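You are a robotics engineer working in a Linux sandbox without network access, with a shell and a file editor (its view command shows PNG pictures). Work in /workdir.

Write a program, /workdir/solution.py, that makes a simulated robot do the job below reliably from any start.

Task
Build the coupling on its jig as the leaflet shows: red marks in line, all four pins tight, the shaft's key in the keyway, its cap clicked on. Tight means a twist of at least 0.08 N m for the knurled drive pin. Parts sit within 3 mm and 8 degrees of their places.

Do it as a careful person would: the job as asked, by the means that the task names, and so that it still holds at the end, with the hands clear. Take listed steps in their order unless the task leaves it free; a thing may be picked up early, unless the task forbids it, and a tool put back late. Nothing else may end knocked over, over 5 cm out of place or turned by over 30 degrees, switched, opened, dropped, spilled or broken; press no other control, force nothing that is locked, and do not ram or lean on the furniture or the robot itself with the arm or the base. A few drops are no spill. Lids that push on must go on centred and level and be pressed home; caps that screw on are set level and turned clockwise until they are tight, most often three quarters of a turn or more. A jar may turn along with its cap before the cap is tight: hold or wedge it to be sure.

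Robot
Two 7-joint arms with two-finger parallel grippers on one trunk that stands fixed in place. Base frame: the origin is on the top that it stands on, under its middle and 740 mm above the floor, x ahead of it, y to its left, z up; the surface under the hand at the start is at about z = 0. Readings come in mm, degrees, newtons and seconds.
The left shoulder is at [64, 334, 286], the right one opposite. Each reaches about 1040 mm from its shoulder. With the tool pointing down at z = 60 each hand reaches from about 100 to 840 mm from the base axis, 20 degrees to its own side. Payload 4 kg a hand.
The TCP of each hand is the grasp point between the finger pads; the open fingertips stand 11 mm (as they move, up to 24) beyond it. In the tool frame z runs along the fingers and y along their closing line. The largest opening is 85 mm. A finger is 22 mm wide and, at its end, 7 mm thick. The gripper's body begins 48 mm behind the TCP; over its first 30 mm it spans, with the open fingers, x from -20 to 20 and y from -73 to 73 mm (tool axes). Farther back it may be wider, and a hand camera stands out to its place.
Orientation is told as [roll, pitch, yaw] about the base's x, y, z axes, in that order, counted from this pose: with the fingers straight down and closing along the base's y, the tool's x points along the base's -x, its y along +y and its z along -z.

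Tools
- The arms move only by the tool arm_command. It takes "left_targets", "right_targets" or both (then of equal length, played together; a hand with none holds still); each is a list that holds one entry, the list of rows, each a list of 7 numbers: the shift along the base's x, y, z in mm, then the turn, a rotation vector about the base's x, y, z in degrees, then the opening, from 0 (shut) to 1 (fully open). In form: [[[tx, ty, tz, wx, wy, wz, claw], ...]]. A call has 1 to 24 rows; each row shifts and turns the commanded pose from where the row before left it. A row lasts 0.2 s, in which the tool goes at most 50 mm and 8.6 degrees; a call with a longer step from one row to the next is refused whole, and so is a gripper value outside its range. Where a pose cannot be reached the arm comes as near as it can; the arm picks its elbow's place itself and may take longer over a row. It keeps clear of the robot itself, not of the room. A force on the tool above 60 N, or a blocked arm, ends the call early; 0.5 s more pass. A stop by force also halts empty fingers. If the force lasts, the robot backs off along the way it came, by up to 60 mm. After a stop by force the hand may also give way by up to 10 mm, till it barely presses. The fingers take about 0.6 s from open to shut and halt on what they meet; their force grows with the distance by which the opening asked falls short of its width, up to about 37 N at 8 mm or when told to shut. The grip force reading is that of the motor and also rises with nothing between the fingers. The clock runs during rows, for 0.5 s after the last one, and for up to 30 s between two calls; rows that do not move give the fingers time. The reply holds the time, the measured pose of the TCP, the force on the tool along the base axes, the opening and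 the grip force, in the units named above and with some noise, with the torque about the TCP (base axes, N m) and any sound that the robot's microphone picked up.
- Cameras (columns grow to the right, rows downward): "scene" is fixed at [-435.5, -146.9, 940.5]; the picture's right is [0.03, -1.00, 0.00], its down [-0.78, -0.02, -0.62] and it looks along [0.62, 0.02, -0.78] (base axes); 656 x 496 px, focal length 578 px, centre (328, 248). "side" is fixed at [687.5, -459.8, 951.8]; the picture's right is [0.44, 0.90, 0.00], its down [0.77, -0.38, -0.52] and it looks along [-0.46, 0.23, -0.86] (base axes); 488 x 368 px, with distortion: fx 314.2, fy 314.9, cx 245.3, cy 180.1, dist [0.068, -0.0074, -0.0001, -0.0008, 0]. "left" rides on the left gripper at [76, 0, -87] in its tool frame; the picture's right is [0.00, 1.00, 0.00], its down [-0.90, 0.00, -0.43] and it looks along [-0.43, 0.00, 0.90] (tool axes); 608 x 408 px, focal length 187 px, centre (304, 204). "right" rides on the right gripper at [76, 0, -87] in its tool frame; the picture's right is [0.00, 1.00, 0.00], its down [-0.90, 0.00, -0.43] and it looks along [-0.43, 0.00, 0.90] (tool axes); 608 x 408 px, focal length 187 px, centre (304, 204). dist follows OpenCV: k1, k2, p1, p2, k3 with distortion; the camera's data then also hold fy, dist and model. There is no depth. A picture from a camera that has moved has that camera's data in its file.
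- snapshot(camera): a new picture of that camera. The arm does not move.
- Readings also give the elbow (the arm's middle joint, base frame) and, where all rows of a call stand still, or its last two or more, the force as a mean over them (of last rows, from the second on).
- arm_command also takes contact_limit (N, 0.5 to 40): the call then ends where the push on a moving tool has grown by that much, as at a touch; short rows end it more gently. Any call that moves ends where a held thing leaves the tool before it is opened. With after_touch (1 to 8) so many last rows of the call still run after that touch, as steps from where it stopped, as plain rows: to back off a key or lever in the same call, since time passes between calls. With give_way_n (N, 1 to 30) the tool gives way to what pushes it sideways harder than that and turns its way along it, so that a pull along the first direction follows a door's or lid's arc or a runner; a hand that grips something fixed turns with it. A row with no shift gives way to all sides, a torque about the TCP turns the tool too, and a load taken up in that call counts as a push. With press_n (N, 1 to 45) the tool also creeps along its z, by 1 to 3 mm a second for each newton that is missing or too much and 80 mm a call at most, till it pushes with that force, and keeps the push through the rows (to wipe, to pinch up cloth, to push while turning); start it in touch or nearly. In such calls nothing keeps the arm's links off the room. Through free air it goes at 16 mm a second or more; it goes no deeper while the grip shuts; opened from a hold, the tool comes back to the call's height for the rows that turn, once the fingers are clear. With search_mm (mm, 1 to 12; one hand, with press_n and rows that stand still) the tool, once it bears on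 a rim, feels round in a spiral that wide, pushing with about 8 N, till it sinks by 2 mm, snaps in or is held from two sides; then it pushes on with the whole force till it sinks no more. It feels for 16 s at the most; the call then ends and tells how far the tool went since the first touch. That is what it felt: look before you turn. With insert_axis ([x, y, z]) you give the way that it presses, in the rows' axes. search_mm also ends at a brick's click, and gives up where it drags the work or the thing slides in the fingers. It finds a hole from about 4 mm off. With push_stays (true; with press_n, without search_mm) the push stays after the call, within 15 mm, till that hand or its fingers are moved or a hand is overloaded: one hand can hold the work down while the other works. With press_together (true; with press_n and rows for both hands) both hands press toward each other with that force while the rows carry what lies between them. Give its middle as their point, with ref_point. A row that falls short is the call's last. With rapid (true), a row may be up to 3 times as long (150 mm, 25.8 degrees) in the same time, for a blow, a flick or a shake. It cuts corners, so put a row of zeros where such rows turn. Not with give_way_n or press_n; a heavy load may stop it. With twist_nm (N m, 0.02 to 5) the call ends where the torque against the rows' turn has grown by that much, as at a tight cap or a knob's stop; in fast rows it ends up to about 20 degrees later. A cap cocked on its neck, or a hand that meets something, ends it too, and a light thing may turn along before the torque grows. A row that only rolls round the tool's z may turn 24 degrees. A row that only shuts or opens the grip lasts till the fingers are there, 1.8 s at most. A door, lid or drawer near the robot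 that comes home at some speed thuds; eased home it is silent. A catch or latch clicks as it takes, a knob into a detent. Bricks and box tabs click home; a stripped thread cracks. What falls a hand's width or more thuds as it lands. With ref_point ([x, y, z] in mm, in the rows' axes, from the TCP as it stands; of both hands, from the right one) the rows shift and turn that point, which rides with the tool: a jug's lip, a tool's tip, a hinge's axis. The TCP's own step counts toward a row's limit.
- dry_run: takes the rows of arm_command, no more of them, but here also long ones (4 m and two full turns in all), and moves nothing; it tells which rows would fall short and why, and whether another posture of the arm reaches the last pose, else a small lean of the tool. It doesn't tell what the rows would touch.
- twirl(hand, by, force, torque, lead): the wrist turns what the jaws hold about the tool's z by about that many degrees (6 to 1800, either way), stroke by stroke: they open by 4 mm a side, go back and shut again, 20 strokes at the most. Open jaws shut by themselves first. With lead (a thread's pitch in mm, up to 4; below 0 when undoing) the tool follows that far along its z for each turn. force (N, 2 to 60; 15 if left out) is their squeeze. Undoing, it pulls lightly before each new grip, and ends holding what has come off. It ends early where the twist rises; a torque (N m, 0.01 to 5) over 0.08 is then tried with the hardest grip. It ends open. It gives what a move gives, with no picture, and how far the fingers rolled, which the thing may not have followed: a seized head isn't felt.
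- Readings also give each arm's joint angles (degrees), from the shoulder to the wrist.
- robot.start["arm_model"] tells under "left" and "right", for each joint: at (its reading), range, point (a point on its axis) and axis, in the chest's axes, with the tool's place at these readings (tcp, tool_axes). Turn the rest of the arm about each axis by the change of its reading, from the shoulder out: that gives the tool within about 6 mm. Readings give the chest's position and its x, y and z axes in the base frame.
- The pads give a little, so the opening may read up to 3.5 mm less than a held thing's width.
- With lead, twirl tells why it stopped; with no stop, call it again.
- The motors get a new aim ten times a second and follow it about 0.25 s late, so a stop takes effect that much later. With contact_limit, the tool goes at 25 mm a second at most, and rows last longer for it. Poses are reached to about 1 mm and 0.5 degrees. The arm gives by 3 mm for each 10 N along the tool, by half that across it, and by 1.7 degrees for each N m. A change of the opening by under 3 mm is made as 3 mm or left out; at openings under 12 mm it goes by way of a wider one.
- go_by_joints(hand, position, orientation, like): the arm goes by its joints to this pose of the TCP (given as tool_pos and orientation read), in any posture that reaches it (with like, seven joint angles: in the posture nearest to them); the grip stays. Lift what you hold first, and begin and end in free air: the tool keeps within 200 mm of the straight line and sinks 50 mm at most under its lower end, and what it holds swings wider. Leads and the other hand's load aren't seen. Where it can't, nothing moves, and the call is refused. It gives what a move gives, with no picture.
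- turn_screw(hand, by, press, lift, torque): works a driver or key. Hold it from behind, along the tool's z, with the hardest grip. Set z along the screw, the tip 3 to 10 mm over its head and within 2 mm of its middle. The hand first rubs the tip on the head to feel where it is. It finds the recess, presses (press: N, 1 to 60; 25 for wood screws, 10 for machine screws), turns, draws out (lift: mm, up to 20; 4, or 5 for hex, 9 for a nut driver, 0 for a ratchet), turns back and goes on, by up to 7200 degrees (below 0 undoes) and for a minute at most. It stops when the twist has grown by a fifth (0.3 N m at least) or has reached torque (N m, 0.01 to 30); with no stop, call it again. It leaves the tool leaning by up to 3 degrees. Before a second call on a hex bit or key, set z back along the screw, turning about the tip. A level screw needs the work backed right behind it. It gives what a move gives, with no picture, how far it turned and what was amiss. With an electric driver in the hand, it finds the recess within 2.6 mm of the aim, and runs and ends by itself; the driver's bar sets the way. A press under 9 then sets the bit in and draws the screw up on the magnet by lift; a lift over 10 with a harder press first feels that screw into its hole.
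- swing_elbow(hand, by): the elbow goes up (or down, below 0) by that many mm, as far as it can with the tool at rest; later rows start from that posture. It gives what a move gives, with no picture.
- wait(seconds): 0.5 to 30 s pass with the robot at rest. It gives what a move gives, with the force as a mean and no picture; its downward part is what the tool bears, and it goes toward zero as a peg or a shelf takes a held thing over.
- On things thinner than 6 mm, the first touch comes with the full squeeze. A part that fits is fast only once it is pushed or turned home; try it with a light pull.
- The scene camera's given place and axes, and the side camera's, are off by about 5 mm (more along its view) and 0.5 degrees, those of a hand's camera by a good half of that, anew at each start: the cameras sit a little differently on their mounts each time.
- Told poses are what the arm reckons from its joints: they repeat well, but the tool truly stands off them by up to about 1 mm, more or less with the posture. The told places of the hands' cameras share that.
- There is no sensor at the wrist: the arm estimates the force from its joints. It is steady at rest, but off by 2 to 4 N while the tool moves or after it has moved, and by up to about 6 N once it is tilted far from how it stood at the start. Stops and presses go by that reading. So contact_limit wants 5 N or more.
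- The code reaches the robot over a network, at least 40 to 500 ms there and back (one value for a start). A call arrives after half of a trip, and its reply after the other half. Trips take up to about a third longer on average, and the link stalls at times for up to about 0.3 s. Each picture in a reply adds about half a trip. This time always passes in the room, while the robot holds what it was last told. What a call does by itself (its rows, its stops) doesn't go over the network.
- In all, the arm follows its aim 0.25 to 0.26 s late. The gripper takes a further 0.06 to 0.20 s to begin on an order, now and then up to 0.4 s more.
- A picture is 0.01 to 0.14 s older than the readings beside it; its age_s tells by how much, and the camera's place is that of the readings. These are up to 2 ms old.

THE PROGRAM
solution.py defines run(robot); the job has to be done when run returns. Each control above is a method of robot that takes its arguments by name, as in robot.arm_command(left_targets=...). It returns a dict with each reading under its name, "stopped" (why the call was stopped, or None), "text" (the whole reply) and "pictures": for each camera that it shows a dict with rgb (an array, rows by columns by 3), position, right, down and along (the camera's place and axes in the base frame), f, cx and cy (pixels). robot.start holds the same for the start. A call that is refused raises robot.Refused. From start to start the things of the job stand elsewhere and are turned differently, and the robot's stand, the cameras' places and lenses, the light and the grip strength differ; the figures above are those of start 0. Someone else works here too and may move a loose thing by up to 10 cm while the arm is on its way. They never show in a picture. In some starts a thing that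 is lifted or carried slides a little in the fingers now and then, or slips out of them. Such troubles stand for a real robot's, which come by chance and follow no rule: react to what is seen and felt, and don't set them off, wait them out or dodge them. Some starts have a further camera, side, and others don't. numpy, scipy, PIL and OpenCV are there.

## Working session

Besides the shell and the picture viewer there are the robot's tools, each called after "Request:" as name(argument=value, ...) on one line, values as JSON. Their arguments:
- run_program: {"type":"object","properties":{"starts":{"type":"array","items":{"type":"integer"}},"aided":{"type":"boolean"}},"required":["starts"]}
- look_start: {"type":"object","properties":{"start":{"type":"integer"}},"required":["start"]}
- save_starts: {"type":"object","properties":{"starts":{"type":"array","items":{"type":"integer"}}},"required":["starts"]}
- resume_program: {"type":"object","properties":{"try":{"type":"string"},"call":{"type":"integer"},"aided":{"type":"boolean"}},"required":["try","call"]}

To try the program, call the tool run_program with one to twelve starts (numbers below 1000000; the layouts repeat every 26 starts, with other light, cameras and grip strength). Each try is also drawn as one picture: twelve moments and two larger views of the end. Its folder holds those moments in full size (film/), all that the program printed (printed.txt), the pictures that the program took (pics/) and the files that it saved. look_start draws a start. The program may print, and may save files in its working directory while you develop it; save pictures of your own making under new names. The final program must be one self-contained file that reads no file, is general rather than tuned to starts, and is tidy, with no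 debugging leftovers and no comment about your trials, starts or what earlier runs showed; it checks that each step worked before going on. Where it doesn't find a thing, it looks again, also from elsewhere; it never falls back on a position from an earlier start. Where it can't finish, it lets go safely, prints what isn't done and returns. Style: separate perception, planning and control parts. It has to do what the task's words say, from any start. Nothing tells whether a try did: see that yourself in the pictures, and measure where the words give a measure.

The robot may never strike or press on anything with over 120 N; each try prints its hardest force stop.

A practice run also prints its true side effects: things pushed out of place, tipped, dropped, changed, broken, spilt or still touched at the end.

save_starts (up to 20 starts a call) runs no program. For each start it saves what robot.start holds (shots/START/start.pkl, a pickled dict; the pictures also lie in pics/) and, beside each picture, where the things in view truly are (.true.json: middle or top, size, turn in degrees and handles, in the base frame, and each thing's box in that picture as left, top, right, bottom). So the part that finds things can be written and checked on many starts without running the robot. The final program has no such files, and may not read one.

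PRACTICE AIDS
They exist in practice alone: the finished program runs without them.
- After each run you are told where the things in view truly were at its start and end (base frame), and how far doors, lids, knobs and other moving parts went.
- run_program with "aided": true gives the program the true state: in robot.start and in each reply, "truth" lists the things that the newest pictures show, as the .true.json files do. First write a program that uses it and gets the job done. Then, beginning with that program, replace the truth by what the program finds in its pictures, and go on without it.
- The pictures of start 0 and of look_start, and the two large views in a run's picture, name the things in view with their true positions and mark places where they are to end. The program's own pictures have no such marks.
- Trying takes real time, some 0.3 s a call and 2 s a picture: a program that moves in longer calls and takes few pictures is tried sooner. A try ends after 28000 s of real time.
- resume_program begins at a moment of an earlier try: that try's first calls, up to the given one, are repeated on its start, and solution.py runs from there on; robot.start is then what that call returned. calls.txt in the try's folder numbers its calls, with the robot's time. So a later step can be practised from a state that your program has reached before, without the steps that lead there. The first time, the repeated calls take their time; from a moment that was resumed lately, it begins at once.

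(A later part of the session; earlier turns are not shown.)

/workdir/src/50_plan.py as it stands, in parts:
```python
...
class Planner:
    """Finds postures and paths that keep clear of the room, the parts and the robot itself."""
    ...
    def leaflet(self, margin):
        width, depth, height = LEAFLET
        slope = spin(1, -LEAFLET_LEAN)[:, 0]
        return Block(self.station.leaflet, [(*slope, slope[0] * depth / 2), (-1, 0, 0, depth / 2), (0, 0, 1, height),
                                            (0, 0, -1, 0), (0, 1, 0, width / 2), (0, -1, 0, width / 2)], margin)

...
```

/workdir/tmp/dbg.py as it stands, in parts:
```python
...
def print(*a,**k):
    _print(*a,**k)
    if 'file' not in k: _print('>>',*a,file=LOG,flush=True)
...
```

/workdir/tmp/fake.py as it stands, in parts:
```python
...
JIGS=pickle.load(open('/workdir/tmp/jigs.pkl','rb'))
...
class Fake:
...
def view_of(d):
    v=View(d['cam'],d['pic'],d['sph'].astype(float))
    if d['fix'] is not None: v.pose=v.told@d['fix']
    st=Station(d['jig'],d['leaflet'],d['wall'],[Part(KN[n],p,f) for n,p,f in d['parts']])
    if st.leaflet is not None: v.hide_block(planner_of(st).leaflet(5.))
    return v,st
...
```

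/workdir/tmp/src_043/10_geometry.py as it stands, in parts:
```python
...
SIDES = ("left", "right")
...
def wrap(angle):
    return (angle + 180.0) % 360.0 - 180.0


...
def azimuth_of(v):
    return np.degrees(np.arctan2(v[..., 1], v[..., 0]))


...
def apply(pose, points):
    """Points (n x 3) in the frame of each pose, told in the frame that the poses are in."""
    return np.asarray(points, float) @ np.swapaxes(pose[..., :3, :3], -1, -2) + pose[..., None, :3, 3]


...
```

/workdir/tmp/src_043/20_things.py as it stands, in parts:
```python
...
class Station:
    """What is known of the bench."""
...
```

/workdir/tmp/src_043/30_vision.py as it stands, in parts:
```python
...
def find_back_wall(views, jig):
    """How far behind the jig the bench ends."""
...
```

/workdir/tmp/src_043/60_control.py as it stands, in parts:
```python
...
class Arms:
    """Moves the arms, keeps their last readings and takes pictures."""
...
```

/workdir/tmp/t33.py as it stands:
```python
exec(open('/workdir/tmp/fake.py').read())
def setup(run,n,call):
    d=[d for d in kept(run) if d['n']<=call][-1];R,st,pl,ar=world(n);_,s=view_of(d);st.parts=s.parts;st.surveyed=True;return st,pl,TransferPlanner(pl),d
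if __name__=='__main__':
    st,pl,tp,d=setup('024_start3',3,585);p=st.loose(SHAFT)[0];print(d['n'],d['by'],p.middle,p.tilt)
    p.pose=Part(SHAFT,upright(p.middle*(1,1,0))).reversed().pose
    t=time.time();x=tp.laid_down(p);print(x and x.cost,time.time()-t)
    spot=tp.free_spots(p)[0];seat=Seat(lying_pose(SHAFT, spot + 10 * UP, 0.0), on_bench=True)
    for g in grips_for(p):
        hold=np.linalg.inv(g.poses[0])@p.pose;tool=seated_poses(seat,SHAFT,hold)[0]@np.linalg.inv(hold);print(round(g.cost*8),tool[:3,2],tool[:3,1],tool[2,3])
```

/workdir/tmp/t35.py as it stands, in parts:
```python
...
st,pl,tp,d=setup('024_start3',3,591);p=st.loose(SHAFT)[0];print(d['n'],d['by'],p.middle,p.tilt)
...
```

```bash
cd /workdir && cat src/20_things.py; cat tmp/fake.py; cat tmp/t93.py; cat tmp/dbg.py; ls tmp | head -200
```

```text
# ======================================================================================
# The work station and the parts
# ======================================================================================

# The jig's frame: origin on the bench under the fixed flange, x toward its red mark.
JIG_TOP = 62.3
FLANGE_RADIUS = 60.0
FLANGE_PLATE = 12.0
HUB_RADIUS = 20.5
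HOLES = 44.0 * direction(np.array([45.0, 135.0, 225.0, 315.0]))
JIG_PLATE = (0.0, 0.0, 124.0, 156.0, 10.0)  # middle x and y, then the size along x, y and z
PLATE_BOLTS = grid([-52, 52], [-68, 68], [10])
RACKS = ((55.0, 210.0, 36.0, 176.0, 26.0), (55.0, -200.0, 46.0, 120.0, 14.0))
LEAFLET = (420.0, 193.0, 265.0)  # width, depth of its foot and height; its frame has x toward the reader
LEAFLET_LEAN = 30.0

# Room is left for boxes along the back wall, from so far to each side of the jig.
STOCK_ASIDE, STOCK_DEPTH, STOCK_HEIGHT = 370.0, 240.0, 135.0
WORK_ASIDE = 560.0  # farther to the sides the bench holds other things
BENCH_FRONT = 328.0


@dataclass(frozen=True)
class Kind:
    """A turned part. Its frame has z along its axis from the end that goes in first, x toward its key or mark."""
    name: str
    count: int
    profile: tuple  # cylinders as (radius, from z, to z)
    colours: tuple  # one for each cylinder
    mouths: tuple = ()  # the rims of its holes as (radius, z, x, y)
    looks: tuple = ()  # its profile as pictures show it, where polished metal mirrors the bench
    bevel: float = 0.0  # how much smaller its rims look
    chamfer: float = 0.0  # how far from its ends they lie
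    grip_depth: float = 0.0  # how far the fingertips reach over it when it is taken from above
    keyed: bool = False
    reversible: bool = False

    @property
    def length(self):
        return self.profile[-1][2]

    @property
    def radius(self):
        return max(radius for radius, _, _ in self.profile)

    @property
    def balance(self):
        """How far along its axis its weight is centred."""
        radii, starts, ends = np.transpose(self.profile)
        return np.average((starts + ends) / 2, weights=radii ** 2 * (ends - starts))

    def radius_at(self, z):
        return max(radius for radius, z0, z1 in self.profile if z0 <= np.clip(z, 0.0, self.length) <= z1)


def bolt_circle(radius, z):
    return tuple((radius, z, x, y) for x, y, _ in HOLES)


JIG = Kind("jig", 1, ((FLANGE_RADIUS, JIG_TOP - 0.5, JIG_TOP),), ("pale",),
           (*bolt_circle(11.6, JIG_TOP), (10.4, JIG_TOP, 0, 0)))
BUSH = Kind("bush", 4, ((11.0, 0.0, 24.0),), ("orange",), ((5.35, 0.0, 0, 0), (5.35, 24.0, 0, 0)),
            bevel=0.2, chamfer=0.6, grip_depth=10.0, reversible=True)
SPIGOT = Kind("spigot", 1, ((10.0, 0.0, 34.0),), ("pale",), bevel=0.2, chamfer=0.8, grip_depth=15.0, reversible=True)
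SPACER = Kind("spacer", 1, ((21.0, 0.0, 10.0),), ("orange",), ((10.5, 0.0, 0, 0), (10.5, 10.0, 0, 0)),
              bevel=0.4, grip_depth=8.0, reversible=True)
FLANGE = Kind("flange", 1, ((FLANGE_RADIUS, 0.0, FLANGE_PLATE), (HUB_RADIUS, FLANGE_PLATE, 30.0)), ("pale", "pale"),
              (*bolt_circle(6.3, FLANGE_PLATE), (10.1, 30.0, 0, 0)), grip_depth=15.0, keyed=True)
PIN = Kind("pin", 4, ((5.0, 0.0, 24.0), (6.0, 24.0, 36.0), (8.5, 36.0, 60.0)), ("pale", "pale", "dark"),
           looks=((4.2, 1.0, 23.5), (5.5, 23.5, 35.5), (8.5, 35.5, 59.5)), bevel=0.3, grip_depth=14.0)
SHAFT = Kind("shaft", 1, ((10.0, 0.0, 76.0),), ("pale",), bevel=0.2, chamfer=0.8, grip_depth=26.0, keyed=True)
CAP = Kind("cap", 1, ((12.5, 0.0, 18.0),), ("red",), ((10.0, 0.0, 0, 0),), chamfer=1.2, grip_depth=14.0)
KINDS = (FLANGE, SPACER, CAP, BUSH, PIN, SHAFT, SPIGOT)


@dataclass(eq=False)
class Part:
    kind: Kind
    pose: np.ndarray
    fitted: bool = False
    turned: float = 0.0  # how far it has been screwed in

    @property
    def middle(self):
        return self.point(self.kind.length / 2)

    @property
    def tilt(self):
        return np.degrees(np.arccos(np.clip(self.pose[2, 2], -1.0, 1.0)))

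    @property
    def lying(self):
        return 40.0 < self.tilt < 140.0

    @property
    def at_rest(self):
        """Whether it stands or lies the way that such parts are laid out."""
        return abs(self.tilt - 90.0) < 4.0 if self.kind is PIN else self.tilt < 6.0

    def point(self, along):
        return self.pose[:3, 3] + along * self.pose[:3, 2]

    def reversed(self):
        """The same body with its ends changed round."""
        return Part(self.kind, self.pose @ make_pose(self.kind.length * UP, spin(0, 180.0)))


@dataclass
class Station:
    """What is known of the bench."""
    jig: np.ndarray = None
    leaflet: np.ndarray = None
    wall: float = None
    parts: list = field(default_factory=list)
    lost: list = field(default_factory=list)  # parts to look for, as they were last seen
    surveyed: bool = False  # whether the loose parts are where they are listed

    def loose(self, kind=None):
        return [part for part in self.parts if not part.fitted and kind in (None, part.kind)]

    def fitted(self, kind=None):
        return [part for part in self.parts if part.fitted and kind in (None, part.kind)]

    def free_places(self, kind):
        """The places on the jig, in its frame, that still wait for a part of this kind."""
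        taken = [apply(np.linalg.inv(self.jig), [part.middle])[0] for part in self.fitted(kind)]
        return [place for place in (HOLES if kind.count > 1 else np.zeros((1, 3)))
                if all(np.linalg.norm((place - other)[:2]) > 15.0 for other in taken)]

    def brink(self, points):
        """How near points are to the edge of the work area, from 0 (far from it) to 1."""
        x, y, _ = np.moveaxis((points - self.jig[:3, 3]) @ self.jig[:3, :3], -1, 0)
        return ramp(np.maximum(x - BENCH_FRONT, np.abs(y) - WORK_ASIDE), -140.0, 0.0)

    def coupling_top(self):
        """The point on the jig's axis that is as high as all that is fitted."""
        return self.jig[:3, 3] + max([JIG_TOP] + [part.point(part.kind.length)[2] for part in self.fitted()]) * UP


def lying_pose(kind, middle, heading, rise=0.0):
    """A part on its side whose axis points to the heading, rising by that angle; its x points up."""
    axes = spin(2, np.asarray(heading) + 180.0) @ spin(1, rise - 90.0)
    return make_pose(middle - kind.length / 2 * axes[..., 2], axes)


def resting_pose(kind, middle, yaw):
    """The usual pose of a loose part on the bench: a pin lies, the others stand."""
    return lying_pose(PIN, (*middle[:2], PIN.radius), yaw) if kind is PIN else upright((*middle[:2], 0.0), yaw)


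@dataclass(frozen=True)
class Seat:
    """Where a part is to go."""
    pose: np.ndarray
    entry: float = 0.0  # how far above that pose it meets the mouth of its hole
    short: float = 0.0  # how far above that pose the hand lets go of it
    freedom: float = 180.0  # how far it may be turned either way about the vertical
    on_bench: bool = False


# For each kind: the height of its foot over the fixed flange's top, then the seat's entry and short.
SEATS = {BUSH: (-16.0, 16.0, 4.0), SPIGOT: (-16.0, 16.0, 0.0), SPACER: (0.0, 18.0, 0.0), FLANGE: (10.0, 8.0, 0.0),
         PIN: (-12.3, 34.3, 5.0), SHAFT: (18.0, 22.0, 0.0), CAP: (78.7, 15.3, 1.2)}


def seat_on(jig, kind, place=(0.0, 0.0, 0.0)):
    height, entry, short = SEATS[kind]
    return Seat(jig @ upright(place + (JIG_TOP + height) * UP), entry, short, 0.0 if kind.keyed else 180.0)


def seated_pose(jig, kind, place):
    """Where a part comes to rest once it is let go; a pin stands on its thread until it is turned."""
    seat = seat_on(jig, kind, place)
    return shifted(seat.pose, seat.short * (kind is PIN) * UP)
exec(open('/workdir/tmp/lib.py').read())
JIGS=pickle.load(open('/workdir/tmp/jigs.pkl','rb'))
NAMES={'buffer bush':BUSH,'centring spigot':SPIGOT,'bronze spacer':SPACER,'coupling flange':FLANGE,'keyed shaft':SHAFT,'shaft cap':CAP,'knurled drive pin':PIN}
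def true_parts(T,n=None):
    out=[]
    for t in T:
        k=NAMES.get(t['name'])
        if not k: continue
        c=np.array(t['centre'],float)
        if t['tilt']>45:
            P=lying_pose(k,c,t['yaw'] if n is None else pickle.load(open('/workdir/tmp/ph.pkl','rb'))[n,tuple(c)],90-t['tilt'])
            if t['tilt']==90:P[2,3]=k.radius
        else: P=upright(c-UP*k.length/2,t['yaw']-90)
        out.append(Part(k,P))
    return out
class Fake:
    class Refused(Exception): pass
    def __init__(s,n):
        s.start=load(n);s.r=dict(s.start);s.m={k:ArmModel(s.start,k) for k in SIDES};s.calls=0
    def set(s,side,q):
        T=s.m[side].forward(q);s.r=dict(s.r)
        s.r[side+'_joint angles']=q.tolist();s.r[side+'_tool_pos']=T[:3,3].tolist();s.r[side+'_orientation']=Rotation.from_matrix(T[:3,:3]@TOOL_DOWN).as_euler('xyz',degrees=True).tolist();s.calls+=1
        return s.r
    def go_by_joints(s,hand,position,orientation,like):
        s.r['time_s']+=1.2+np.abs(np.subtract(like,s.r[hand+'_joint angles'])).max()/20
        return s.set(hand,np.array(like))
def world(n):
    R=Fake(n);st=Station();st.jig,st.leaflet=JIGS[n];st.wall=528.
    pl=Planner(R.start,st);ar=Arms(R,pl);pl.choose_rest();return R,st,pl,ar
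DATA={0:'007',14:'007',3:'008',6:'008',9:'008',17:'008',22:'008',24:'008'}
def data(n):
    out,jig,leaf,wall,fix,T=pickle.load(open(f'/workdir/runs/{DATA[n]}_start{n}/out.pkl','rb'))
    st=Station(jig,leaf,wall);V=[]
    for tag,cam,pic,sph,q in out:
        v=View(cam,pic,sph);v.pose=v.told@fix.get(cam,np.eye(4));v.hide_block(planner_of(st).leaflet(5.));v.tag=tag;V.append(v)
    return st,V,T
def crop(v,X,half=36,scale=4,g=.7):
    u=v.project(np.array([X],float))[0];M=np.array([[1/scale,0,u[0]-half],[0,1/scale,u[1]-half]])
    im=cv2.warpAffine(v.rgb,M,(2*half*scale,2*half*scale),flags=cv2.INTER_CUBIC|cv2.WARP_INVERSE_MAP)
    return gamma(np.clip(im,0,255),g).copy(),lambda P:(P-(u-half))*scale
def data2(n):
    st,V,T=data(n)
    import os
    f=f'/workdir/tmp/fix{n}.pkl'
    if not os.path.exists(f): pickle.dump({side:calibrate_camera([v for v in V if v.tag=='survey' and v.name==side][:7],st.jig)[0] for side in SIDES},open(f,'wb'))
    F=pickle.load(open(f,'rb'))
    for v in V: v.pose=v.told@F.get(v.name,np.eye(4))
    return st,V,T
KN={k.name:k for k in KINDS}
def kept(run):
    out=[]
    for d in pickle.load(open(f'/workdir/runs/{run}/keep.pkl','rb')):
        d['pic']['rgb']=cv2.imdecode(np.frombuffer(d['pic']['rgb'],np.uint8),1);out.append(d)
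    return out
def view_of(d):
    v=View(d['cam'],d['pic'],d['sph'].astype(float))
    if d['fix'] is not None: v.pose=v.told@d['fix']
    st=Station(d['jig'],d['leaflet'],d['wall'],[Part(KN[n],p,f) for n,p,f in d['parts']])
    if st.leaflet is not None: v.hide_block(planner_of(st).leaflet(5.))
    return v,st
def draw(im,v,P,col=(0,255,0),sc=1,closed=True):
    cv2.polylines(im,[np.round(((v.project(np.array(P,float))+.5)*sc-.5)*8).astype(np.int32)],closed,col,1,cv2.LINE_AA,3)

def planner_of(st):
    pl=Planner.__new__(Planner);pl.station=st;return pl
exec(open('/workdir/tmp/fake.py').read())
for n in (45,97):
    R=Fake(n);st=Station();pl=Planner(R.start,st);ar=Arms(R,pl);ey=Eyes(ar)
    ey.find_station();print(n,st.jig[:3,3],azimuth_of(st.jig[:3,0]),st.leaflet[:3,3],azimuth_of(st.leaflet[:3,0]),st.wall)
    JIGS[n]=st.jig,st.leaflet
    pl.choose_rest();print(pl.joints,pl.rest)
    for side in SIDES:
        m=pl.models[side];print(side,'base in jig',apply(np.linalg.inv(st.jig),[m.base]),m.forward(pl.joints[side])[:3,3])
        for q in (pl.joints[side],pl.rest[side]):
            sp=hand_spheres(85.)
            print('  limb',[round(float(pl.limb_gap(side,q[None],sp,[s])[0])) for s in pl.furniture()+MAST],'hand',[round(float(pl.hand_gap(m.forward(q)[None],sp,[s])[0])) for s in pl.furniture()+MAST])
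            print('  links to wall',(apply(np.linalg.inv(st.jig),m.links(m.frames(q)).reshape(-1,3))[:,0].reshape(-1,2).min(1)+st.wall-m.link_radii).round())
pickle.dump(JIGS,open('/workdir/tmp/jigs.pkl','wb'))
print({n:(JIGS[n][0][:2,3].round(),round(azimuth_of(JIGS[n][0][:3,0]))) for n in sorted(JIGS) if n<26})
S=load(45);print({k:v for k,v in S.items() if k not in('pictures','arm_model','text')})
ims=[cv2.resize(S['pictures'][c]['rgb'][...,:3],(608,408)) for c in ('left','side')]
cv2.imwrite('/workdir/tmp/o.png',np.hstack(ims)[...,::-1])

import pickle, time, traceback, copy, sys
np.set_printoptions(precision=1,suppress=True,linewidth=200)
LOG=open('log.txt','w')
def log(*a): print(*a,file=LOG,flush=True)
def note(*a): print(*a);log(*a)
_call=Arms.call;NC=[0];TRUTH=[[]];KEEP=[]
def _logged(self,control,**a):
    side=a.get('hand') or ('left' if 'left_targets' in a else 'right')
    opt={k:v for k,v in a.items() if k not in('left_targets','right_targets','hand','position','orientation','like')}
    try: r=_call(self,control,**a)
    except self.robot.Refused as e: log('  REFUSED',control,e);raise
    NC[0]+=1;extra=[l[:90] for l in r['text'].split('\n') if l and not l.startswith(('left','right','time_s','chest'))]
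    log('  ',NC[0],r['time_s'],sys._getframe(2).f_code.co_name,control[:5],side[0],opt or '',*[r[side+'_'+k] for k in('tool_pos','wrist_force','grip_width')+(('orientation','ft_torque') if 'screw_in' in [f.name for f in traceback.extract_stack()] else ())],extra or '')
    return r
Arms.call=_logged
def _look(self,camera):
    r=self.robot.snapshot(camera=camera);NC[0]+=1;TRUTH[0]=r.get('truth',[])
    v=self.view_of(camera,r['pictures'][camera]);v.n=NC[0];log('  ',NC[0],'look',camera,sys._getframe(1).f_code.co_name)
    st=self.planner.station
    KEEP.append(dict(n=NC[0],width=self.width(camera),by=sys._getframe(1).f_code.co_name,cam=camera,pic={k:(cv2.imencode('.png',np.ascontiguousarray(x[...,:3]))[1].tobytes() if k=='rgb' else x) for k,x in r['pictures'][camera].items()},fix=self.camera_fix.get(camera),tool=self.pose(camera) if camera in SIDES else None,truth=TRUTH[0],
      sph=self.planner.robot_spheres({s:self.spheres(s) for s in SIDES}).astype(np.float32),jig=st.jig,leaflet=st.leaflet,wall=st.wall,parts=[(p.kind.name,p.pose,p.fitted) for p in st.parts]))
    return v
Arms.look=_look
TN={'bush':'bush','spigot':'spigot','spacer':'spacer','flange':'flange','pin':'drive pin','shaft':'keyed shaft','cap':'cap'}
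def true_near(kind,p):
    T=[t for t in TRUTH[0] if TN[kind.name] in t['name'] and 'box' not in t['name']]
    return min(T,key=lambda t:np.linalg.norm(t['centre']-p)) if T else None
def against_truth(p):
    t=true_near(p.kind,p.middle)
    return f"err {(p.middle-t['centre']).round(1)} tilt {round(p.tilt)}/{t['tilt']}"+(f" yaw {round(wrap(t['yaw']-90-azimuth_of(p.pose[:3,0])))}" if p.kind.keyed and p.tilt<10 else '') if t else 'no truth'
_see=Eyes.see_coupling;HELD=[None]
def _seec(self,side):
    r=_see(self,side);t,hold=HELD[0];log('     in hand',against_truth(Part(t.part.kind,self.arms.pose(side)@hold)),'base',r[:2,3],round(azimuth_of(r[:3,0]),1));return r
Eyes.see_coupling=_seec
_gr=Hands.grasp
def _grasp(self,t,g):
    h=_gr(self,t,g);HELD[0]=t,h
    DROP[0]=None
    if RNG[0].random()<INJECT.get(t.part.kind.name,0) and DROPPED[0]<MAXDROPS: DROP[0]=RNG[0].random()**DROPBIAS
    return h
Hands.grasp=_grasp
INJECT={};DROP=[None];RNG=[np.random.default_rng(0)];DROPPED=[0];MAXDROPS=6;DROPBIAS=.5
_ta=Arms._travel_alone
def _travel(self,side,goal,path=None):
    if DROP[0] is None or not len(self.load[side]) or not path: return _ta(self,side,goal,path)
    Q=np.array([self.planner.joints[side],*path]);L=np.r_[0,np.cumsum(np.abs(np.diff(Q,axis=0)).max(1))];x=min(DROP[0]*1.15,1)*L[-1];DROP[0]=None;DROPPED[0]+=1
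    for q in [*Q[1:][L[1:]<x],np.array([np.interp(x,L,c) for c in Q.T])]: self._swing(side,q)
    self.set_opening(side,self.width(side)+8);self.call('wait',seconds=1.);self.set_opening(side,0)
    p=Part(HELD[0][0].part.kind,self.pose(side)@HELD[0][1])
    raise Trouble(f'INJECTED drop at {p.middle.round()} tilt {round(p.tilt)} from jig {round(np.linalg.norm((p.middle-self.planner.station.jig[:3,3])[:2]))}')
Arms._travel_alone=_travel
_fs=fit_stray
def fit_stray(views,kind,place,reach,solids):
    t=time.time();s,p=_fs(views,kind,place,reach,solids);log('     stray',kind.name,'at',place,[v.n for v in views],'sure %.2f'%s,p.middle,against_truth(p),'%.0fs'%(time.time()-t));return s,p
_us=unexplained_spots
def unexplained_spots(*a):
    r=_us(*a);log('     spots',r);return r
def shows_in_seat(views,part,solids,least,_f=shows_in_seat):
    r=_f(views,part,solids,least);log('     seat',part.kind.name,'%.2f'%fit_edges(views,part.kind,part.pose,solids,1.0)[0],r,against_truth(part));return r
def refine_part(views,part,solids,_f=refine_part):
    r=_f(views,part,solids)
    if sys._getframe(1).f_code.co_name!='list_parts': log('     refine',part.kind.name,'%.2f'%r,against_truth(part))
    return r
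_co=Hands.carry_out
def _carry(self,t,*a):
    lean=lambda T:round(np.degrees(np.arctan2(T[2,0],-T[2,2])))
    log('TRANSFER',t.part.kind.name,t.part.middle,t.pick.side,'stage' if t.seat.on_bench else '',lean(t.pick.poses[0]),lean(t.place.poses[0]),t.width,t.opening,round(t.cost,1),t.pick.joints,t.place.joints)
    return _co(self,t,*a)
Hands.carry_out=_carry
_dr=Hands.drag
def _drag(self,d):
    log('DRAG',d.part.kind.name,d.part.middle,d.way.side,d.opening,d.squeeze,round(d.cost,1),d.way.poses[2][:3,2],d.way.poses[2][:3,1],d.way.poses[4][:3,3]-d.way.poses[2][:3,3]);return _dr(self,d)
Hands.drag=_drag
_att=Job.attempt
def _attempt(self,name,*a,**k):
    def traced(f):
        def g(*x):
            try: return f(*x)
            except Trouble: raise
            except Exception: print(traceback.format_exc());raise
        return g
    a=(traced(a[0]),*a[1:])
    if k: return _att(self,name,*a,**k)
    log('STEP',name,'after call',NC[0]);st=self.station
    pickle.dump(dict(left=len(self.steps),station=(st.jig,st.leaflet,st.wall,[(p.kind.name,p.pose,p.fitted) for p in st.parts],st.surveyed),fix=self.arms.camera_fix,seen=self.eyes.jig_as_seen,rest=self.planner.rest,resting=self.arms.resting,opening=self.arms.opening,
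       start={k:({c:{'position':p['position']} for c,p in v.items()} if k=='pictures' else v) for k,v in self.start.items() if k!='truth'}),open('state_%d.pkl'%NC[0],'wb'))
    return _att(self,name,*a)
Job.attempt=_attempt
_print=print
def print(*a,**k):
    _print(*a,**k)
    if 'file' not in k: _print('>>',*a,file=LOG,flush=True)
def note(*a): print(*a)
RESUME=None
def run(robot):
    RNG[0]=np.random.default_rng(int(sum(p['rgb'].sum() for p in robot.start['pictures'].values())))
    try:
        if RESUME:
            import base64
            S=pickle.loads(base64.b64decode(RESUME[1]));now=robot.start;robot.start=S['start'];job=Job(robot);robot.start=now;st=job.station;NC[0]=RESUME[0]
            st.jig,st.leaflet,st.wall,P,st.surveyed=S['station'];st.parts=[Part([k for k in KINDS if k.name==n][0],p,f) for n,p,f in P]
            job.arms.camera_fix,job.eyes.jig_as_seen,job.planner.rest,job.arms.resting,job.arms.opening=S['fix'],S['seen'],S['rest'],S['resting'],S['opening']
            job.steps=job.steps[-S['left']:];job.start=S['start'];job.arms.call('wait',seconds=0.5)
        else: job=Job(robot);job.start=dict(robot.start)
        job.run()
    except Exception: print(traceback.format_exc())
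    pickle.dump(KEEP,open('keep.pkl','wb'))
a.png
a.txt
a82.pkl
b.png
b.txt
ba.py
c.pkl
cal0.npy
col.py
collect.py
crops.py
dbg.py
dist.py
dist2.py
dragtest.py
dragtest2.py
e1.py
e2.py
e3.py
e4.py
e5.py
e6.py
e7.py
e8.py
e9.py
ed1.py
ed2.py
ed3.py
ed4.py
ed5.py
exp1.py
exp2.py
fake.py
fix0.pkl
fix14.pkl
fix17.pkl
fix22.pkl
fix24.pkl
fix3.pkl
fix6.pkl
fix9.pkl
fk.py
hand.py
held.pkl
held_fit.pkl
inj.py
jigs.pkl
jigs_old.pkl
keytest.py
leaf.py
lib.py
m0.png
m1.png
m2.png
m3.png
m4.png
m4a.txt
m4b.txt
mc.py
mc2.py
mc3.py
mc4.py
mc5.py
mc_a.txt
mc_b.txt
mc_c.txt
mc_d.txt
mini.py
mkres.py
names.py
o.png
o1.txt
o2.txt
old_solution.py
ph.pkl
post.py
racktest.py
res.py
resume.py
seatlog.py
sheet.py
show.py
solution_050.py
spotcases.pkl
src_034
src_039
src_043
src_mc
stray.py
sub.py
t1.py
t10.py
t11.py
t12.py
t13.py
t14.py
t15.py
t16.py
t17.py
t18.py
t19.py
t2.py
t20.py
t21.py
t22.py
t23.py
t24.py
t25.py
t26.py
t27.py
t28.py
t29.py
t3.py
t30.py
t31.py
t32.py
t33.py
t34.py
t35.py
t36.py
t37.py
t38.py
t39.py
t4.py
t40.py
t41.py
t42.py
t43.py
t44.py
t44a.txt
t44b.txt
t45.py
t46.py
t47.py
t48.py
t49.py
t5.py
t50.py
t51.py
t52.py
t53.py
t54.py
t55.py
t56.py
t6.py
t60.py
t61.py
t62.py
t63.py
t64.py
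t65.py
t66.py
t67.py
t68.py
t69.py
t69_new.txt
t69_old.txt
t7.py
t70.py
t71.py
t72.py
t73.py
t73a.txt
t73b.txt
t74.py
t75.py
t8.py
t80.py
t81.py
t82.py
t83.py
t84.py
t85.py
t86.py
t87.py
t88.py
t89.py
t9.py
t90.py
t91.py
t92.py
t93.py
twirls.py
```

```bash
cd /workdir && cp -r src tmp/src_050 && cat tmp/lib.py | head -30 && python3 tmp/t93.py; ls shots; ls shots/45 shots/45/pics; nproc
```

```text
import sys,glob,time; sys.path.insert(0,'/workdir')
from util import *
for _f in sorted(glob.glob('/workdir/src/[0-8]*.py')): exec(compile(open(_f).read(),_f,'exec'))
np.set_printoptions(precision=2,suppress=True,linewidth=170)
45 [ 364. -104.    0.] -89.0 [483.11 207.96   0.  ] -99.5 528.0
{'left': array([-103.2,  -27.7,  -88.1,  112.6,  -29.4,   71. , -154.1]), 'right': array([-42.3,  38.4, -70.5,  90.9,  36.9,  77.2, 147.1])} {'left': array([150.,   8.,   0.,  72.,   0., 100.,   0.]), 'right': array([-110.,    8.,   -0.,   72.,   -0.,  100.,   -0.])}
left base in jig [[-439.34 -296.38    0.  ]] [363.75 255.11 240.31]
  limb [40, 16, 40, 40, 40, 40, 40, 40] hand [-41, 40, 40, 40, 40, 40, 40, 40]
  links to wall [ 42.  34.  56. 129. 215. 182. 149. 110.]
  limb [40, 8, 40, 40, 40, 40, 40, 7] hand [40, 40, 40, 40, 40, 40, 40, 25]
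  links to wall [ 42.  19.  66.  66.  48.  64. 163. 210.]
right base in jig [[ 220.56 -307.9     0.  ]] [ 499.62 -338.61  244.38]
  limb [40, 40, 40, 40, 40, 40, 40, 40] hand [40, 40, 40, 40, 40, 40, 40, 40]
  links to wall [702. 683. 732. 790. 861. 796. 722. 709.]
  limb [40, 40, 40, 40, 40, 40, 40, 40] hand [40, 40, 40, 40, 40, 40, 40, 40]
  links to wall [ 702.  687.  693.  722.  742.  781.  926. 1045.]
97 [ 370. -100.    0.] -89.0 [481.11 207.96   0.  ] -100.50000000000001 540.0
{'left': array([ -91.5,  -14.7,  -83. ,   89.9,  -14.6,   91.7, -172. ]), 'right': array([-37.8,  32.3, -58.2,  91.1,  28.4,  72.6, 154.8])} {'left': array([155.,   8.,   0.,  72.,   0., 100.,   0.]), 'right': array([-110.,    8.,   -0.,   72.,   -0.,  100.,   -0.])}
left base in jig [[-435.24 -302.45    0.  ]] [364.84 255.53 390.34]
  limb [40, 23, 40, 40, 40, 40, 40, 40] hand [40, 40, 40, 40, 40, 40, 40, 40]
  links to wall [ 58.  55.  63. 105. 142. 159. 162. 123.]
  limb [40, 18, 40, 40, 40, 40, 40, 39] hand [40, 40, 40, 40, 40, 40, 40, 40]
  links to wall [ 58.  35.  80.  80.  58.  74. 161. 196.]
right base in jig [[ 224.65 -313.97    0.  ]] [ 499.34 -338.47  244.15]
  limb [40, 40, 40, 40, 40, 40, 40, 40] hand [40, 40, 40, 40, 40, 40, 40, 40]
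  links to wall [718. 698. 748. 790. 835. 795. 736. 724.]
  limb [40, 40, 40, 40, 40, 40, 40, 40] hand [40, 40, 40, 40, 40, 40, 40, 40]
  links to wall [ 718.  703.  709.  738.  758.  797.  942. 1061.]
{0: (array([ 254., -194.]), -135), 1: (array([192.,  84.]), -180), 2: (array([202., 126.]), -180), 3: (array([ 338., -262.]), -136), 4: (array([ 252., -224.]), -180), 5: (array([ 328., -260.]), -136), 6: (array([254., 278.]), -180), 7: (array([ 256., -214.]), -180), 8: (array([ 246., -222.]), -180), 9: (array([ 336., -264.]), -135), 10: (array([ 266., -188.]), -135), 11: (array([200., 234.]), -178), 12: (array([ 334., -262.]), -135), 13: (array([ 334., -262.]), -135), 14: (array([184., 184.]), 169), 15: (array([ 198., -170.]), 179), 16: (array([ 334., -268.]), -135), 17: (array([196., 130.]), 178), 18: (array([ 334., -266.]), -135), 20: (array([248.,  80.]), -179), 21: (array([ 258., -260.]), -135), 22: (array([148., 176.]), 178), 23: (array([ 334., -264.]), -136), 24: (array([250., 180.]), -180), 25: (array([ 336., -264.]), -136)}
{'stopped': None, 'time_s': 0.0, 'left_tool_pos': [363.5, 255.1, 240.3], 'left_orientation': [0.0, 0.1, -0.1], 'left_wrist_force': [0.0, 0.0, 0.0], 'left_ft_torque': [0.0, 0.0, 0.0], 'left_grip_width': 85.1, 'left_grasp_force': 0.1, 'left_joint angles': [-103.2, -27.7, -88.1, 112.6, -29.4, 71.0, -154.1], 'left_elbow': [94.8, 132.0, 655.9], 'right_tool_pos': [499.5, -338.7, 244.4], 'right_orientation': [0.0, -0.1, -0.1], 'right_wrist_force': [0.0, 0.0, 0.0], 'right_ft_torque': [0.0, 0.0, 0.0], 'right_grip_width': 85.1, 'right_grasp_force': 0.0, 'right_joint angles': [-42.3, 38.4, -70.5, 90.9, 36.9, 77.2, 147.1], 'right_elbow': [243.2, -510.1, 618.9], 'chest position': [0.0, 0.1, 285.7], 'chest axes': [[1.0, 0.0, 0.0], [0.0, 1.0, 0.0], [0.0, 0.0,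 1.0]]}
0
1
10
11
12
13
14
15
16
17
18
2
20
21
22
23
24
25
3
4
45
5
6
7
8
9
97
shots/45:
pics
start.pkl

shots/45/pics:
000_left.json
000_left.png
000_left.true.json
000_right.json
000_right.png
000_right.true.json
000_scene.json
000_scene.png
000_scene.true.json
000_side.json
000_side.png
000_side.true.json
2
```

Request:
look_start(start=45)

```text
time_s: 0.0
left_tool_pos: [363.5, 255.1, 240.3]
left_orientation: [0.0, 0.1, -0.1]
left_wrist_force: [0.0, 0.0, 0.0]
left_ft_torque: [0.0, 0.0, 0.0]
left_grip_width: 85.1
left_grasp_force: 0.1
left_joint angles: [-103.2, -27.7, -88.1, 112.6, -29.4, 71.0, -154.1]
left_elbow: [94.8, 132.0, 655.9]
right_tool_pos: [499.5, -338.7, 244.4]
right_orientation: [0.0, -0.1, -0.1]
right_wrist_force: [0.0, 0.0, 0.0]
right_ft_torque: [0.0, 0.0, 0.0]
right_grip_width: 85.1
right_grasp_force: 0.0
right_joint angles: [-42.3, 38.4, -70.5, 90.9, 36.9, 77.2, 147.1]
right_elbow: [243.2, -510.1, 618.9]
chest position: [0.0, 0.1, 285.7]
chest axes: [[1.0, 0.0, 0.0], [0.0, 1.0, 0.0], [0.0, 0.0, 1.0]]
pictures: runs/054_start45/pics/000_scene.png, runs/054_start45/pics/000_right.png, runs/054_start45/pics/000_left.png, runs/054_start45/pics/000_side.png
```

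View /workdir/runs/054_start45/pics/000_scene.png

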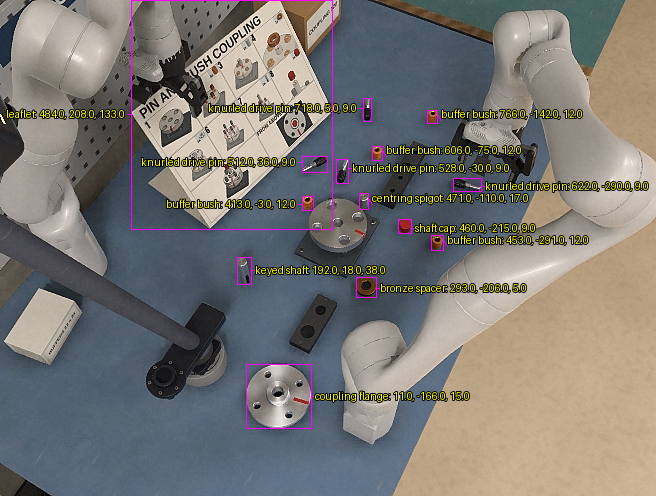

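View /workdir/shots/45/pics/000_side.png

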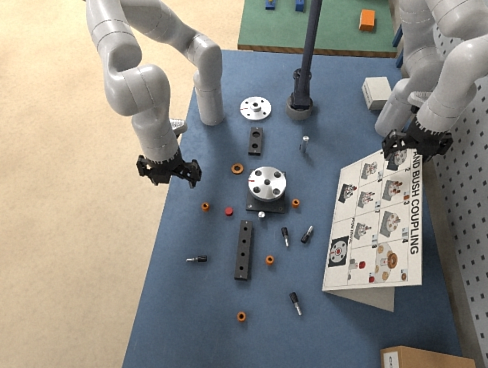

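```bash
cd /workdir && grep -l "choose(" tmp/*.py; grep -n "def find_back_wall" -A28 src/30_vision.py; grep -n "def find_leaflet" -A32 src/30_vision.py; cat shots/45/pics/000_scene.true.json | head -c 3000
```

```text
tmp/mc.py
tmp/mc4.py
tmp/old_solution.py
tmp/solution_050.py
tmp/t15.py
tmp/t35.py
tmp/t37.py
tmp/t40.py
tmp/t44.py
tmp/t54.py
tmp/t61.py
tmp/t8.py
tmp/t89.py
tmp/t91.py
200:def find_back_wall(views, jig):
201-    """How far behind the jig the bench ends."""
202-    top = TopView(views, apply(jig, [(-300, 0, 0)])[0], 800, 6)
203-    behind = -(top.cells - jig[:3, 3]) @ jig[:3, 0]
204-    beside = np.abs((top.cells - jig[:3, 3]) @ jig[:3, 1])
205-    cells = behind[(top.layer(0.0, "bench") > 0.4) & (beside < 600) & (behind > 0)]
206-    counts, edges = np.histogram(cells, np.arange(0, 900, 12))
207-    return float(edges[np.argmax(counts < 8)])
208-
188:def find_leaflet(views, jig):
189-    """The white card that leans back from the jig."""
190-    half, depth = LEAFLET[0] / 2, LEAFLET[1]
191-    across = np.linspace(8 - half, half - 8, 9)
192-    pattern = [(leaflet_face(across, [8]), "pale", 1.0),
193-               (leaflet_face([8 - half, half - 8], [8, 40, 80, 130]), "pale", 1.0),
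194-               (leaflet_face(across, [130, 250]), "pale", 0.5),
195-               (grid([depth / 2 + 10], across, [0]), "bench", 1.0),
196-               (leaflet_face([-10 - half, half + 10], [0, 8, 40]), "bench", 1.0)]
197-    return search(views, pattern, apply(jig, [(-280, 0, 0)])[0], 560, [(6, 3), (2, 1)])
198-
199-
200-def find_back_wall(views, jig):
201-    """How far behind the jig the bench ends."""
202-    top = TopView(views, apply(jig, [(-300, 0, 0)])[0], 800, 6)
203-    behind = -(top.cells - jig[:3, 3]) @ jig[:3, 0]
204-    beside = np.abs((top.cells - jig[:3, 3]) @ jig[:3, 1])
205-    cells = behind[(top.layer(0.0, "bench") > 0.4) & (beside < 600) & (behind > 0)]
206-    counts, edges = np.histogram(cells, np.arange(0, 900, 12))
207-    return float(edges[np.argmax(counts < 8)])
208-
{"time_s": 0.0, "things": [{"name": "buffer bush", "centre": [606.0, -75.0, 12.0], "size": [22.0, 22.0, 24.0], "yaw": -102.0, "tilt": 0, "foot_top_z": [0.0, 24.0], "box": [372, 146, 382, 160]}, {"name": "buffer bush", "centre": [453.0, -291.0, 12.0], "size": [22.0, 22.0, 24.0], "yaw": -171.0, "tilt": 0, "foot_top_z": [0.0, 24.0], "box": [431, 235, 443, 250]}, {"name": "buffer bush", "centre": [766.0, -142.0, 12.0], "size": [22.0, 22.0, 24.0], "yaw": -137.0, "tilt": 0, "foot_top_z": [0.0, 24.0], "box": [427, 110, 437, 123]}, {"name": "buffer bush", "centre": [413.0, -3.0, 12.0], "size": [22.0, 22.0, 24.0], "yaw": 58.0, "tilt": 0, "foot_top_z": [0.0, 24.0], "box": [302, 196, 313, 210]}, {"name": "centring spigot", "centre": [471.0, -110.0, 17.0], "size": [20.0, 20.0, 34.0], "yaw": 88.0, "tilt": 0, "foot_top_z": [0.0, 34.0], "box": [359, 193, 368, 209]}, {"name": "bronze spacer", "centre": [293.0, -206.0, 5.0], "size": [42.0, 42.0, 10.0], "yaw": 5.0, "tilt": 0, "foot_top_z":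 [0.0, 10.0], "box": [356, 277, 376, 297]}, {"name": "coupling flange", "centre": [11.0, -166.0, 15.0], "size": [120.0, 120.0, 30.0], "yaw": 12.0, "tilt": 0, "foot_top_z": [0.0, 30.0], "box": [246, 364, 311, 428]}, {"name": "keyed shaft", "centre": [192.0, 18.0, 38.0], "size": [20.0, 23.0, 76.0], "yaw": -25.0, "tilt": 0, "foot_top_z": [0.0, 76.0], "box": [237, 257, 251, 284]}, {"name": "shaft cap", "centre": [460.0, -215.0, 9.0], "size": [25.0, 25.0, 18.0], "yaw": 142.0, "tilt": 0, "foot_top_z": [0.0, 18.0], "box": [398, 219, 411, 233]}, {"name": "knurled drive pin", "centre": [622.0, -290.0, 9.0], "size": [17.0, 17.0, 60.0], "yaw": 10.0, "tilt": 90, "foot_top_z": [-2.0, 19.0], "box": [453, 178, 481, 191]}, {"name": "knurled drive pin", "centre": [512.0, 36.0, 9.0], "size": [17.0, 17.0, 60.0], "yaw": 153.0, "tilt": 90, "foot_top_z": [0.0, 17.0], "box": [302, 156, 327, 172]}, {"name": "knurled drive pin", "centre": [528.0, -30.0, 9.0], "size": [17.0, 17.0, 60.0], "yaw": 13.0, "tilt": 90, "foot_top_z": [0.0, 17.0], "box": [336, 159, 348, 183]}, {"name": "knurled drive pin", "centre": [718.0, 5.0, 9.0], "size": [17.0, 17.0, 60.0], "yaw": 24.0, "tilt": 90, "foot_top_z": [0.0, 17.0], "box": [363, 98, 371, 121]}, {"name": "leaflet", "centre": [484.0, 208.0, 133.0], "size": [420.0, 193.0, 265.0], "yaw": -10.0, "tilt": 0, "foot_top_z": [0.0, 265.0], "box": [131, 0, 332, 229]}]}
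```

```bash
cd /workdir && cat tmp/t35.py | head -60; echo ------; cat tmp/t44.py | head -50; cat > tmp/t94.py <<'E'
exec(open('/workdir/tmp/fake.py').read())
for n in sorted(JIGS):
    R=Fake(n);st=Station();pl=Planner(R.start,st);ar=Arms(R,pl)
    st.jig,st.leaflet=JIGS[n]
    views=[ar.view_of(c,p) for c,p in R.start['pictures'].items()]
    w=find_back_wall(views,st.jig)
    print(n,w,len(views),[apply(np.linalg.inv(st.jig),[pl.models[s].base])[0,:2].round() for s in SIDES],apply(np.linalg.inv(st.jig),[st.leaflet[:3,3]])[0,:2].round(),round(wrap(azimuth_of(st.leaflet[:3,0])-azimuth_of(st.jig[:3,0]))),[round(R.start[s+'_tool_pos'][2]) for s in SIDES])
E
python3 tmp/t94.py
```

```text
__name__='x';exec(open('/workdir/tmp/t33.py').read())
st,pl,tp,d=setup('024_start3',3,591);p=st.loose(SHAFT)[0];print(d['n'],d['by'],p.middle,p.tilt)
p.pose=Part(SHAFT,upright(p.middle*(1,1,0))).reversed().pose
t=time.time();x=tp.laid_down(p);print(x and (x.cost,x.side,Part(SHAFT,x.end).middle,Part(SHAFT,x.end).tilt),time.time()-t)
seat=seat_on(st.jig,SHAFT)
t=time.time();x=tp.choose([p],seat,lambda p:p.at_rest);print(x and (x.cost,x.side,Part(SHAFT,x.end).middle,Part(SHAFT,x.end).tilt),time.time()-t)
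p.pose=x.end
t=time.time();x=tp.choose([p],seat,lambda p:p.at_rest);print(x and (x.cost,x.side,Part(SHAFT,x.end).middle,Part(SHAFT,x.end).tilt),time.time()-t)
c=st.loose(CAP)[0];c.pose=c.reversed().pose;seat=seat_on(st.jig,CAP)
for _ in range(3):
    t=time.time();x=tp.choose([c],seat,lambda p:p.at_rest);print('cap',x and (x.cost,x.side,Part(CAP,x.end).middle,Part(CAP,x.end).tilt),time.time()-t);c.pose=x.end
K=kept('024_start3')
for ns,place in (((628,630,632,634),(379.8,-113.7,0)),((603,605,608,611),(409.8,-275.7,0)),((616,619,622,624),(250.8,-254.7,0)),((722,725,728,731),(343,-338.6,0))):
    V=[view_of(d) for d in K if d['n'] in ns];s=V[-1][1];V=[v for v,_ in V]
    sc,part=fit_standing(V,SHAFT,np.array(place),planner_of(s).known_solids()+[FLOOR]);t=[t for t in [d for d in K if d['n']==ns[-1]][0]['truth'] if 'keyed' in t['name']]
    print(ns,'%.2f'%sc,part.middle,t and t[0]['centre'])
for ns in ((593,595,597,599),):
    V=[view_of(d) for d in K if d['n'] in ns];s=V[-1][1];V=[hide_listed(v,s) for v,_ in V]
    print(unexplained_spots(V,s,SHAFT,np.array([377.,-107,0]),260.))
------
exec(open('/workdir/tmp/fake.py').read())
for n in map(int,sys.argv[1:]):
    R,st,pl,ar=world(n);st.parts=true_parts(truth(n),n);st.surveyed=True;tp=TransferPlanner(pl);out=[];T0=time.time()
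    pl.joints=dict(pl.rest)
    for kind in (PIN,SHAFT,CAP)*2:
        for part in [p for p in st.loose(kind) if not p.at_rest or tp.hemmed_in(p)]:
            x=tp.aside(part);out.append('room:'+kind.name+('' if x else 'NONE'))
            if x: part.pose=x.end
    for kind in [BUSH]*4+[SPIGOT,SPACER,FLANGE]+[PIN]*4+[SHAFT,CAP]:
        seat=seat_on(st.jig,kind,st.free_places(kind)[0]);s=''
        for k in range(4):
            x=tp.choose(st.loose(kind),seat,lambda p:p.at_rest)
            x=x or tp.clearing(st.loose(kind)[0])
            if not x: s+='NONE';break
            side=x.side;m=pl.models[side];pl.joints[other_side(side)]=pl.rest[other_side(side)]
            def way(a,b,w,load):
                for c in ((9.,4.) if len(load) else (20.,10.,4.)):
                    p=PathSearch(pl,side,a,b,hand_spheres(w),load,c).find()
                    if p is not None: return '%d'%len(p)+('' if c>8 else '!')
                return 'FAIL'
            s+=side[0]+way(pl.joints[side],x.pick.joints,x.opening,np.zeros((0,4)))
            q=x.pick.joints
            for P in x.pick.poses[1:6]: q,_=m.follow(q,P)
            st.parts.remove(x.part);s+='/'+way(q,x.place.joints,x.width,part_spheres(kind,np.linalg.inv(x.pick.poses[4])@x.start));st.parts.append(x.part)
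            q=x.place.joints
            for P in x.place.poses[1:]: q,_=m.follow(q,P)
            pl.joints[side]=q
            if not x.seat.on_bench: break
            x.part.pose=x.end;s+='>'
        part=x.part if x else st.loose(kind)[0]
        out.append(kind.name[:3]+':'+s)
        part.pose,part.fitted=shifted(seat.pose,5*UP*(kind is PIN)),True
    print(n,'%ds'%(time.time()-T0),' '.join(out),flush=True)
0 528.0 4 [array([-233., -508.]), array([233., -41.])] [-301.   86.] 2 [366, 297]
1 528.0 4 [array([ 132., -246.]), array([132., 414.])] [-344.  -26.] 8 [355, 327]
2 528.0 4 [array([ 142., -204.]), array([142., 456.])] [-284.  100.] 14 [309, 289]
3 528.0 4 [array([-211., -619.]), array([ 247., -144.])] [-319.   23.] -6 [372, 312]
4 528.0 4 [array([ 192., -554.]), array([192., 106.])] [-258. -144.] 0 [281, 324]
5 528.0 4 [array([-217., -611.]), array([ 241., -136.])] [-259.   65.] 0 [371, 362]
6 528.0 4 [array([194., -52.]), array([194., 608.])] [-252.  108.] 0 [303, 371]
7 528.0 4 [array([ 196., -544.]), array([196., 116.])] [-242.  -10.] -2 [290, 362]
8 528.0 4 [array([ 186., -552.]), array([186., 108.])] [-322.   82.] 4 [371, 364]
9 528.0 4 [array([-225., -615.]), array([ 242., -149.])] [-283.   34.] -2 [370, 315]
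10 528.0 4 [array([-221., -512.]), array([246., -45.])] [-327.   72.] 14 [286, 273]
11 576.0 4 [array([ 137., -101.]), array([159., 559.])] [-286.   66.] 4 [335, 262]
12 528.0 4 [array([-225., -612.]), array([ 242., -146.])] [-325.   37.] 12 [372, 278]
13 528.0 4 [array([-225., -612.]), array([ 242., -146.])] [-338.   18.] 12 [372, 330]
14 540.0 4 [array([ 149., -120.]), array([ 24., 528.])] [-278.  -95.] 18 [275, 365]
15 528.0 4 [array([ 147., -497.]), array([135., 162.])] [-326.   91.] 4 [371, 364]
16 528.0 4 [array([-229., -617.]), array([ 238., -150.])] [-311.  107.] -6 [371, 289]
17 540.0 4 [array([ 143., -195.]), array([120., 464.])] [-290.  -14.] 6 [346, 302]
18 528.0 4 [array([-228., -615.]), array([ 239., -148.])] [-335.    7.] 16 [306, 338]
20 528.0 4 [array([ 184., -253.]), array([195., 407.])] [-305.   82.] -6 [288, 277]
21 528.0 4 [array([-277., -557.]), array([189., -90.])] [-317.   62.] 10 [371, 356]
22 540.0 4 [array([  93., -151.]), array([ 70., 509.])] [-313.   29.] 18 [273, 364]
23 528.0 4 [array([-215., -618.]), array([ 243., -143.])] [-287.  -24.] 6 [371, 308]
24 540.0 4 [array([ 190., -150.]), array([190., 510.])] [-332.  -20.] 4 [336, 321]
25 540.0 4 [array([-214., -619.]), array([ 244., -144.])] [-332.   47.] 14 [371, 276]
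45 528.0 4 [array([-439., -296.]), array([ 221., -308.])] [-310.  125.] -10 [240, 244]
97 540.0 4 [array([-435., -302.]), array([ 225., -314.])] [-306.  116.] -12 [391, 244]
```

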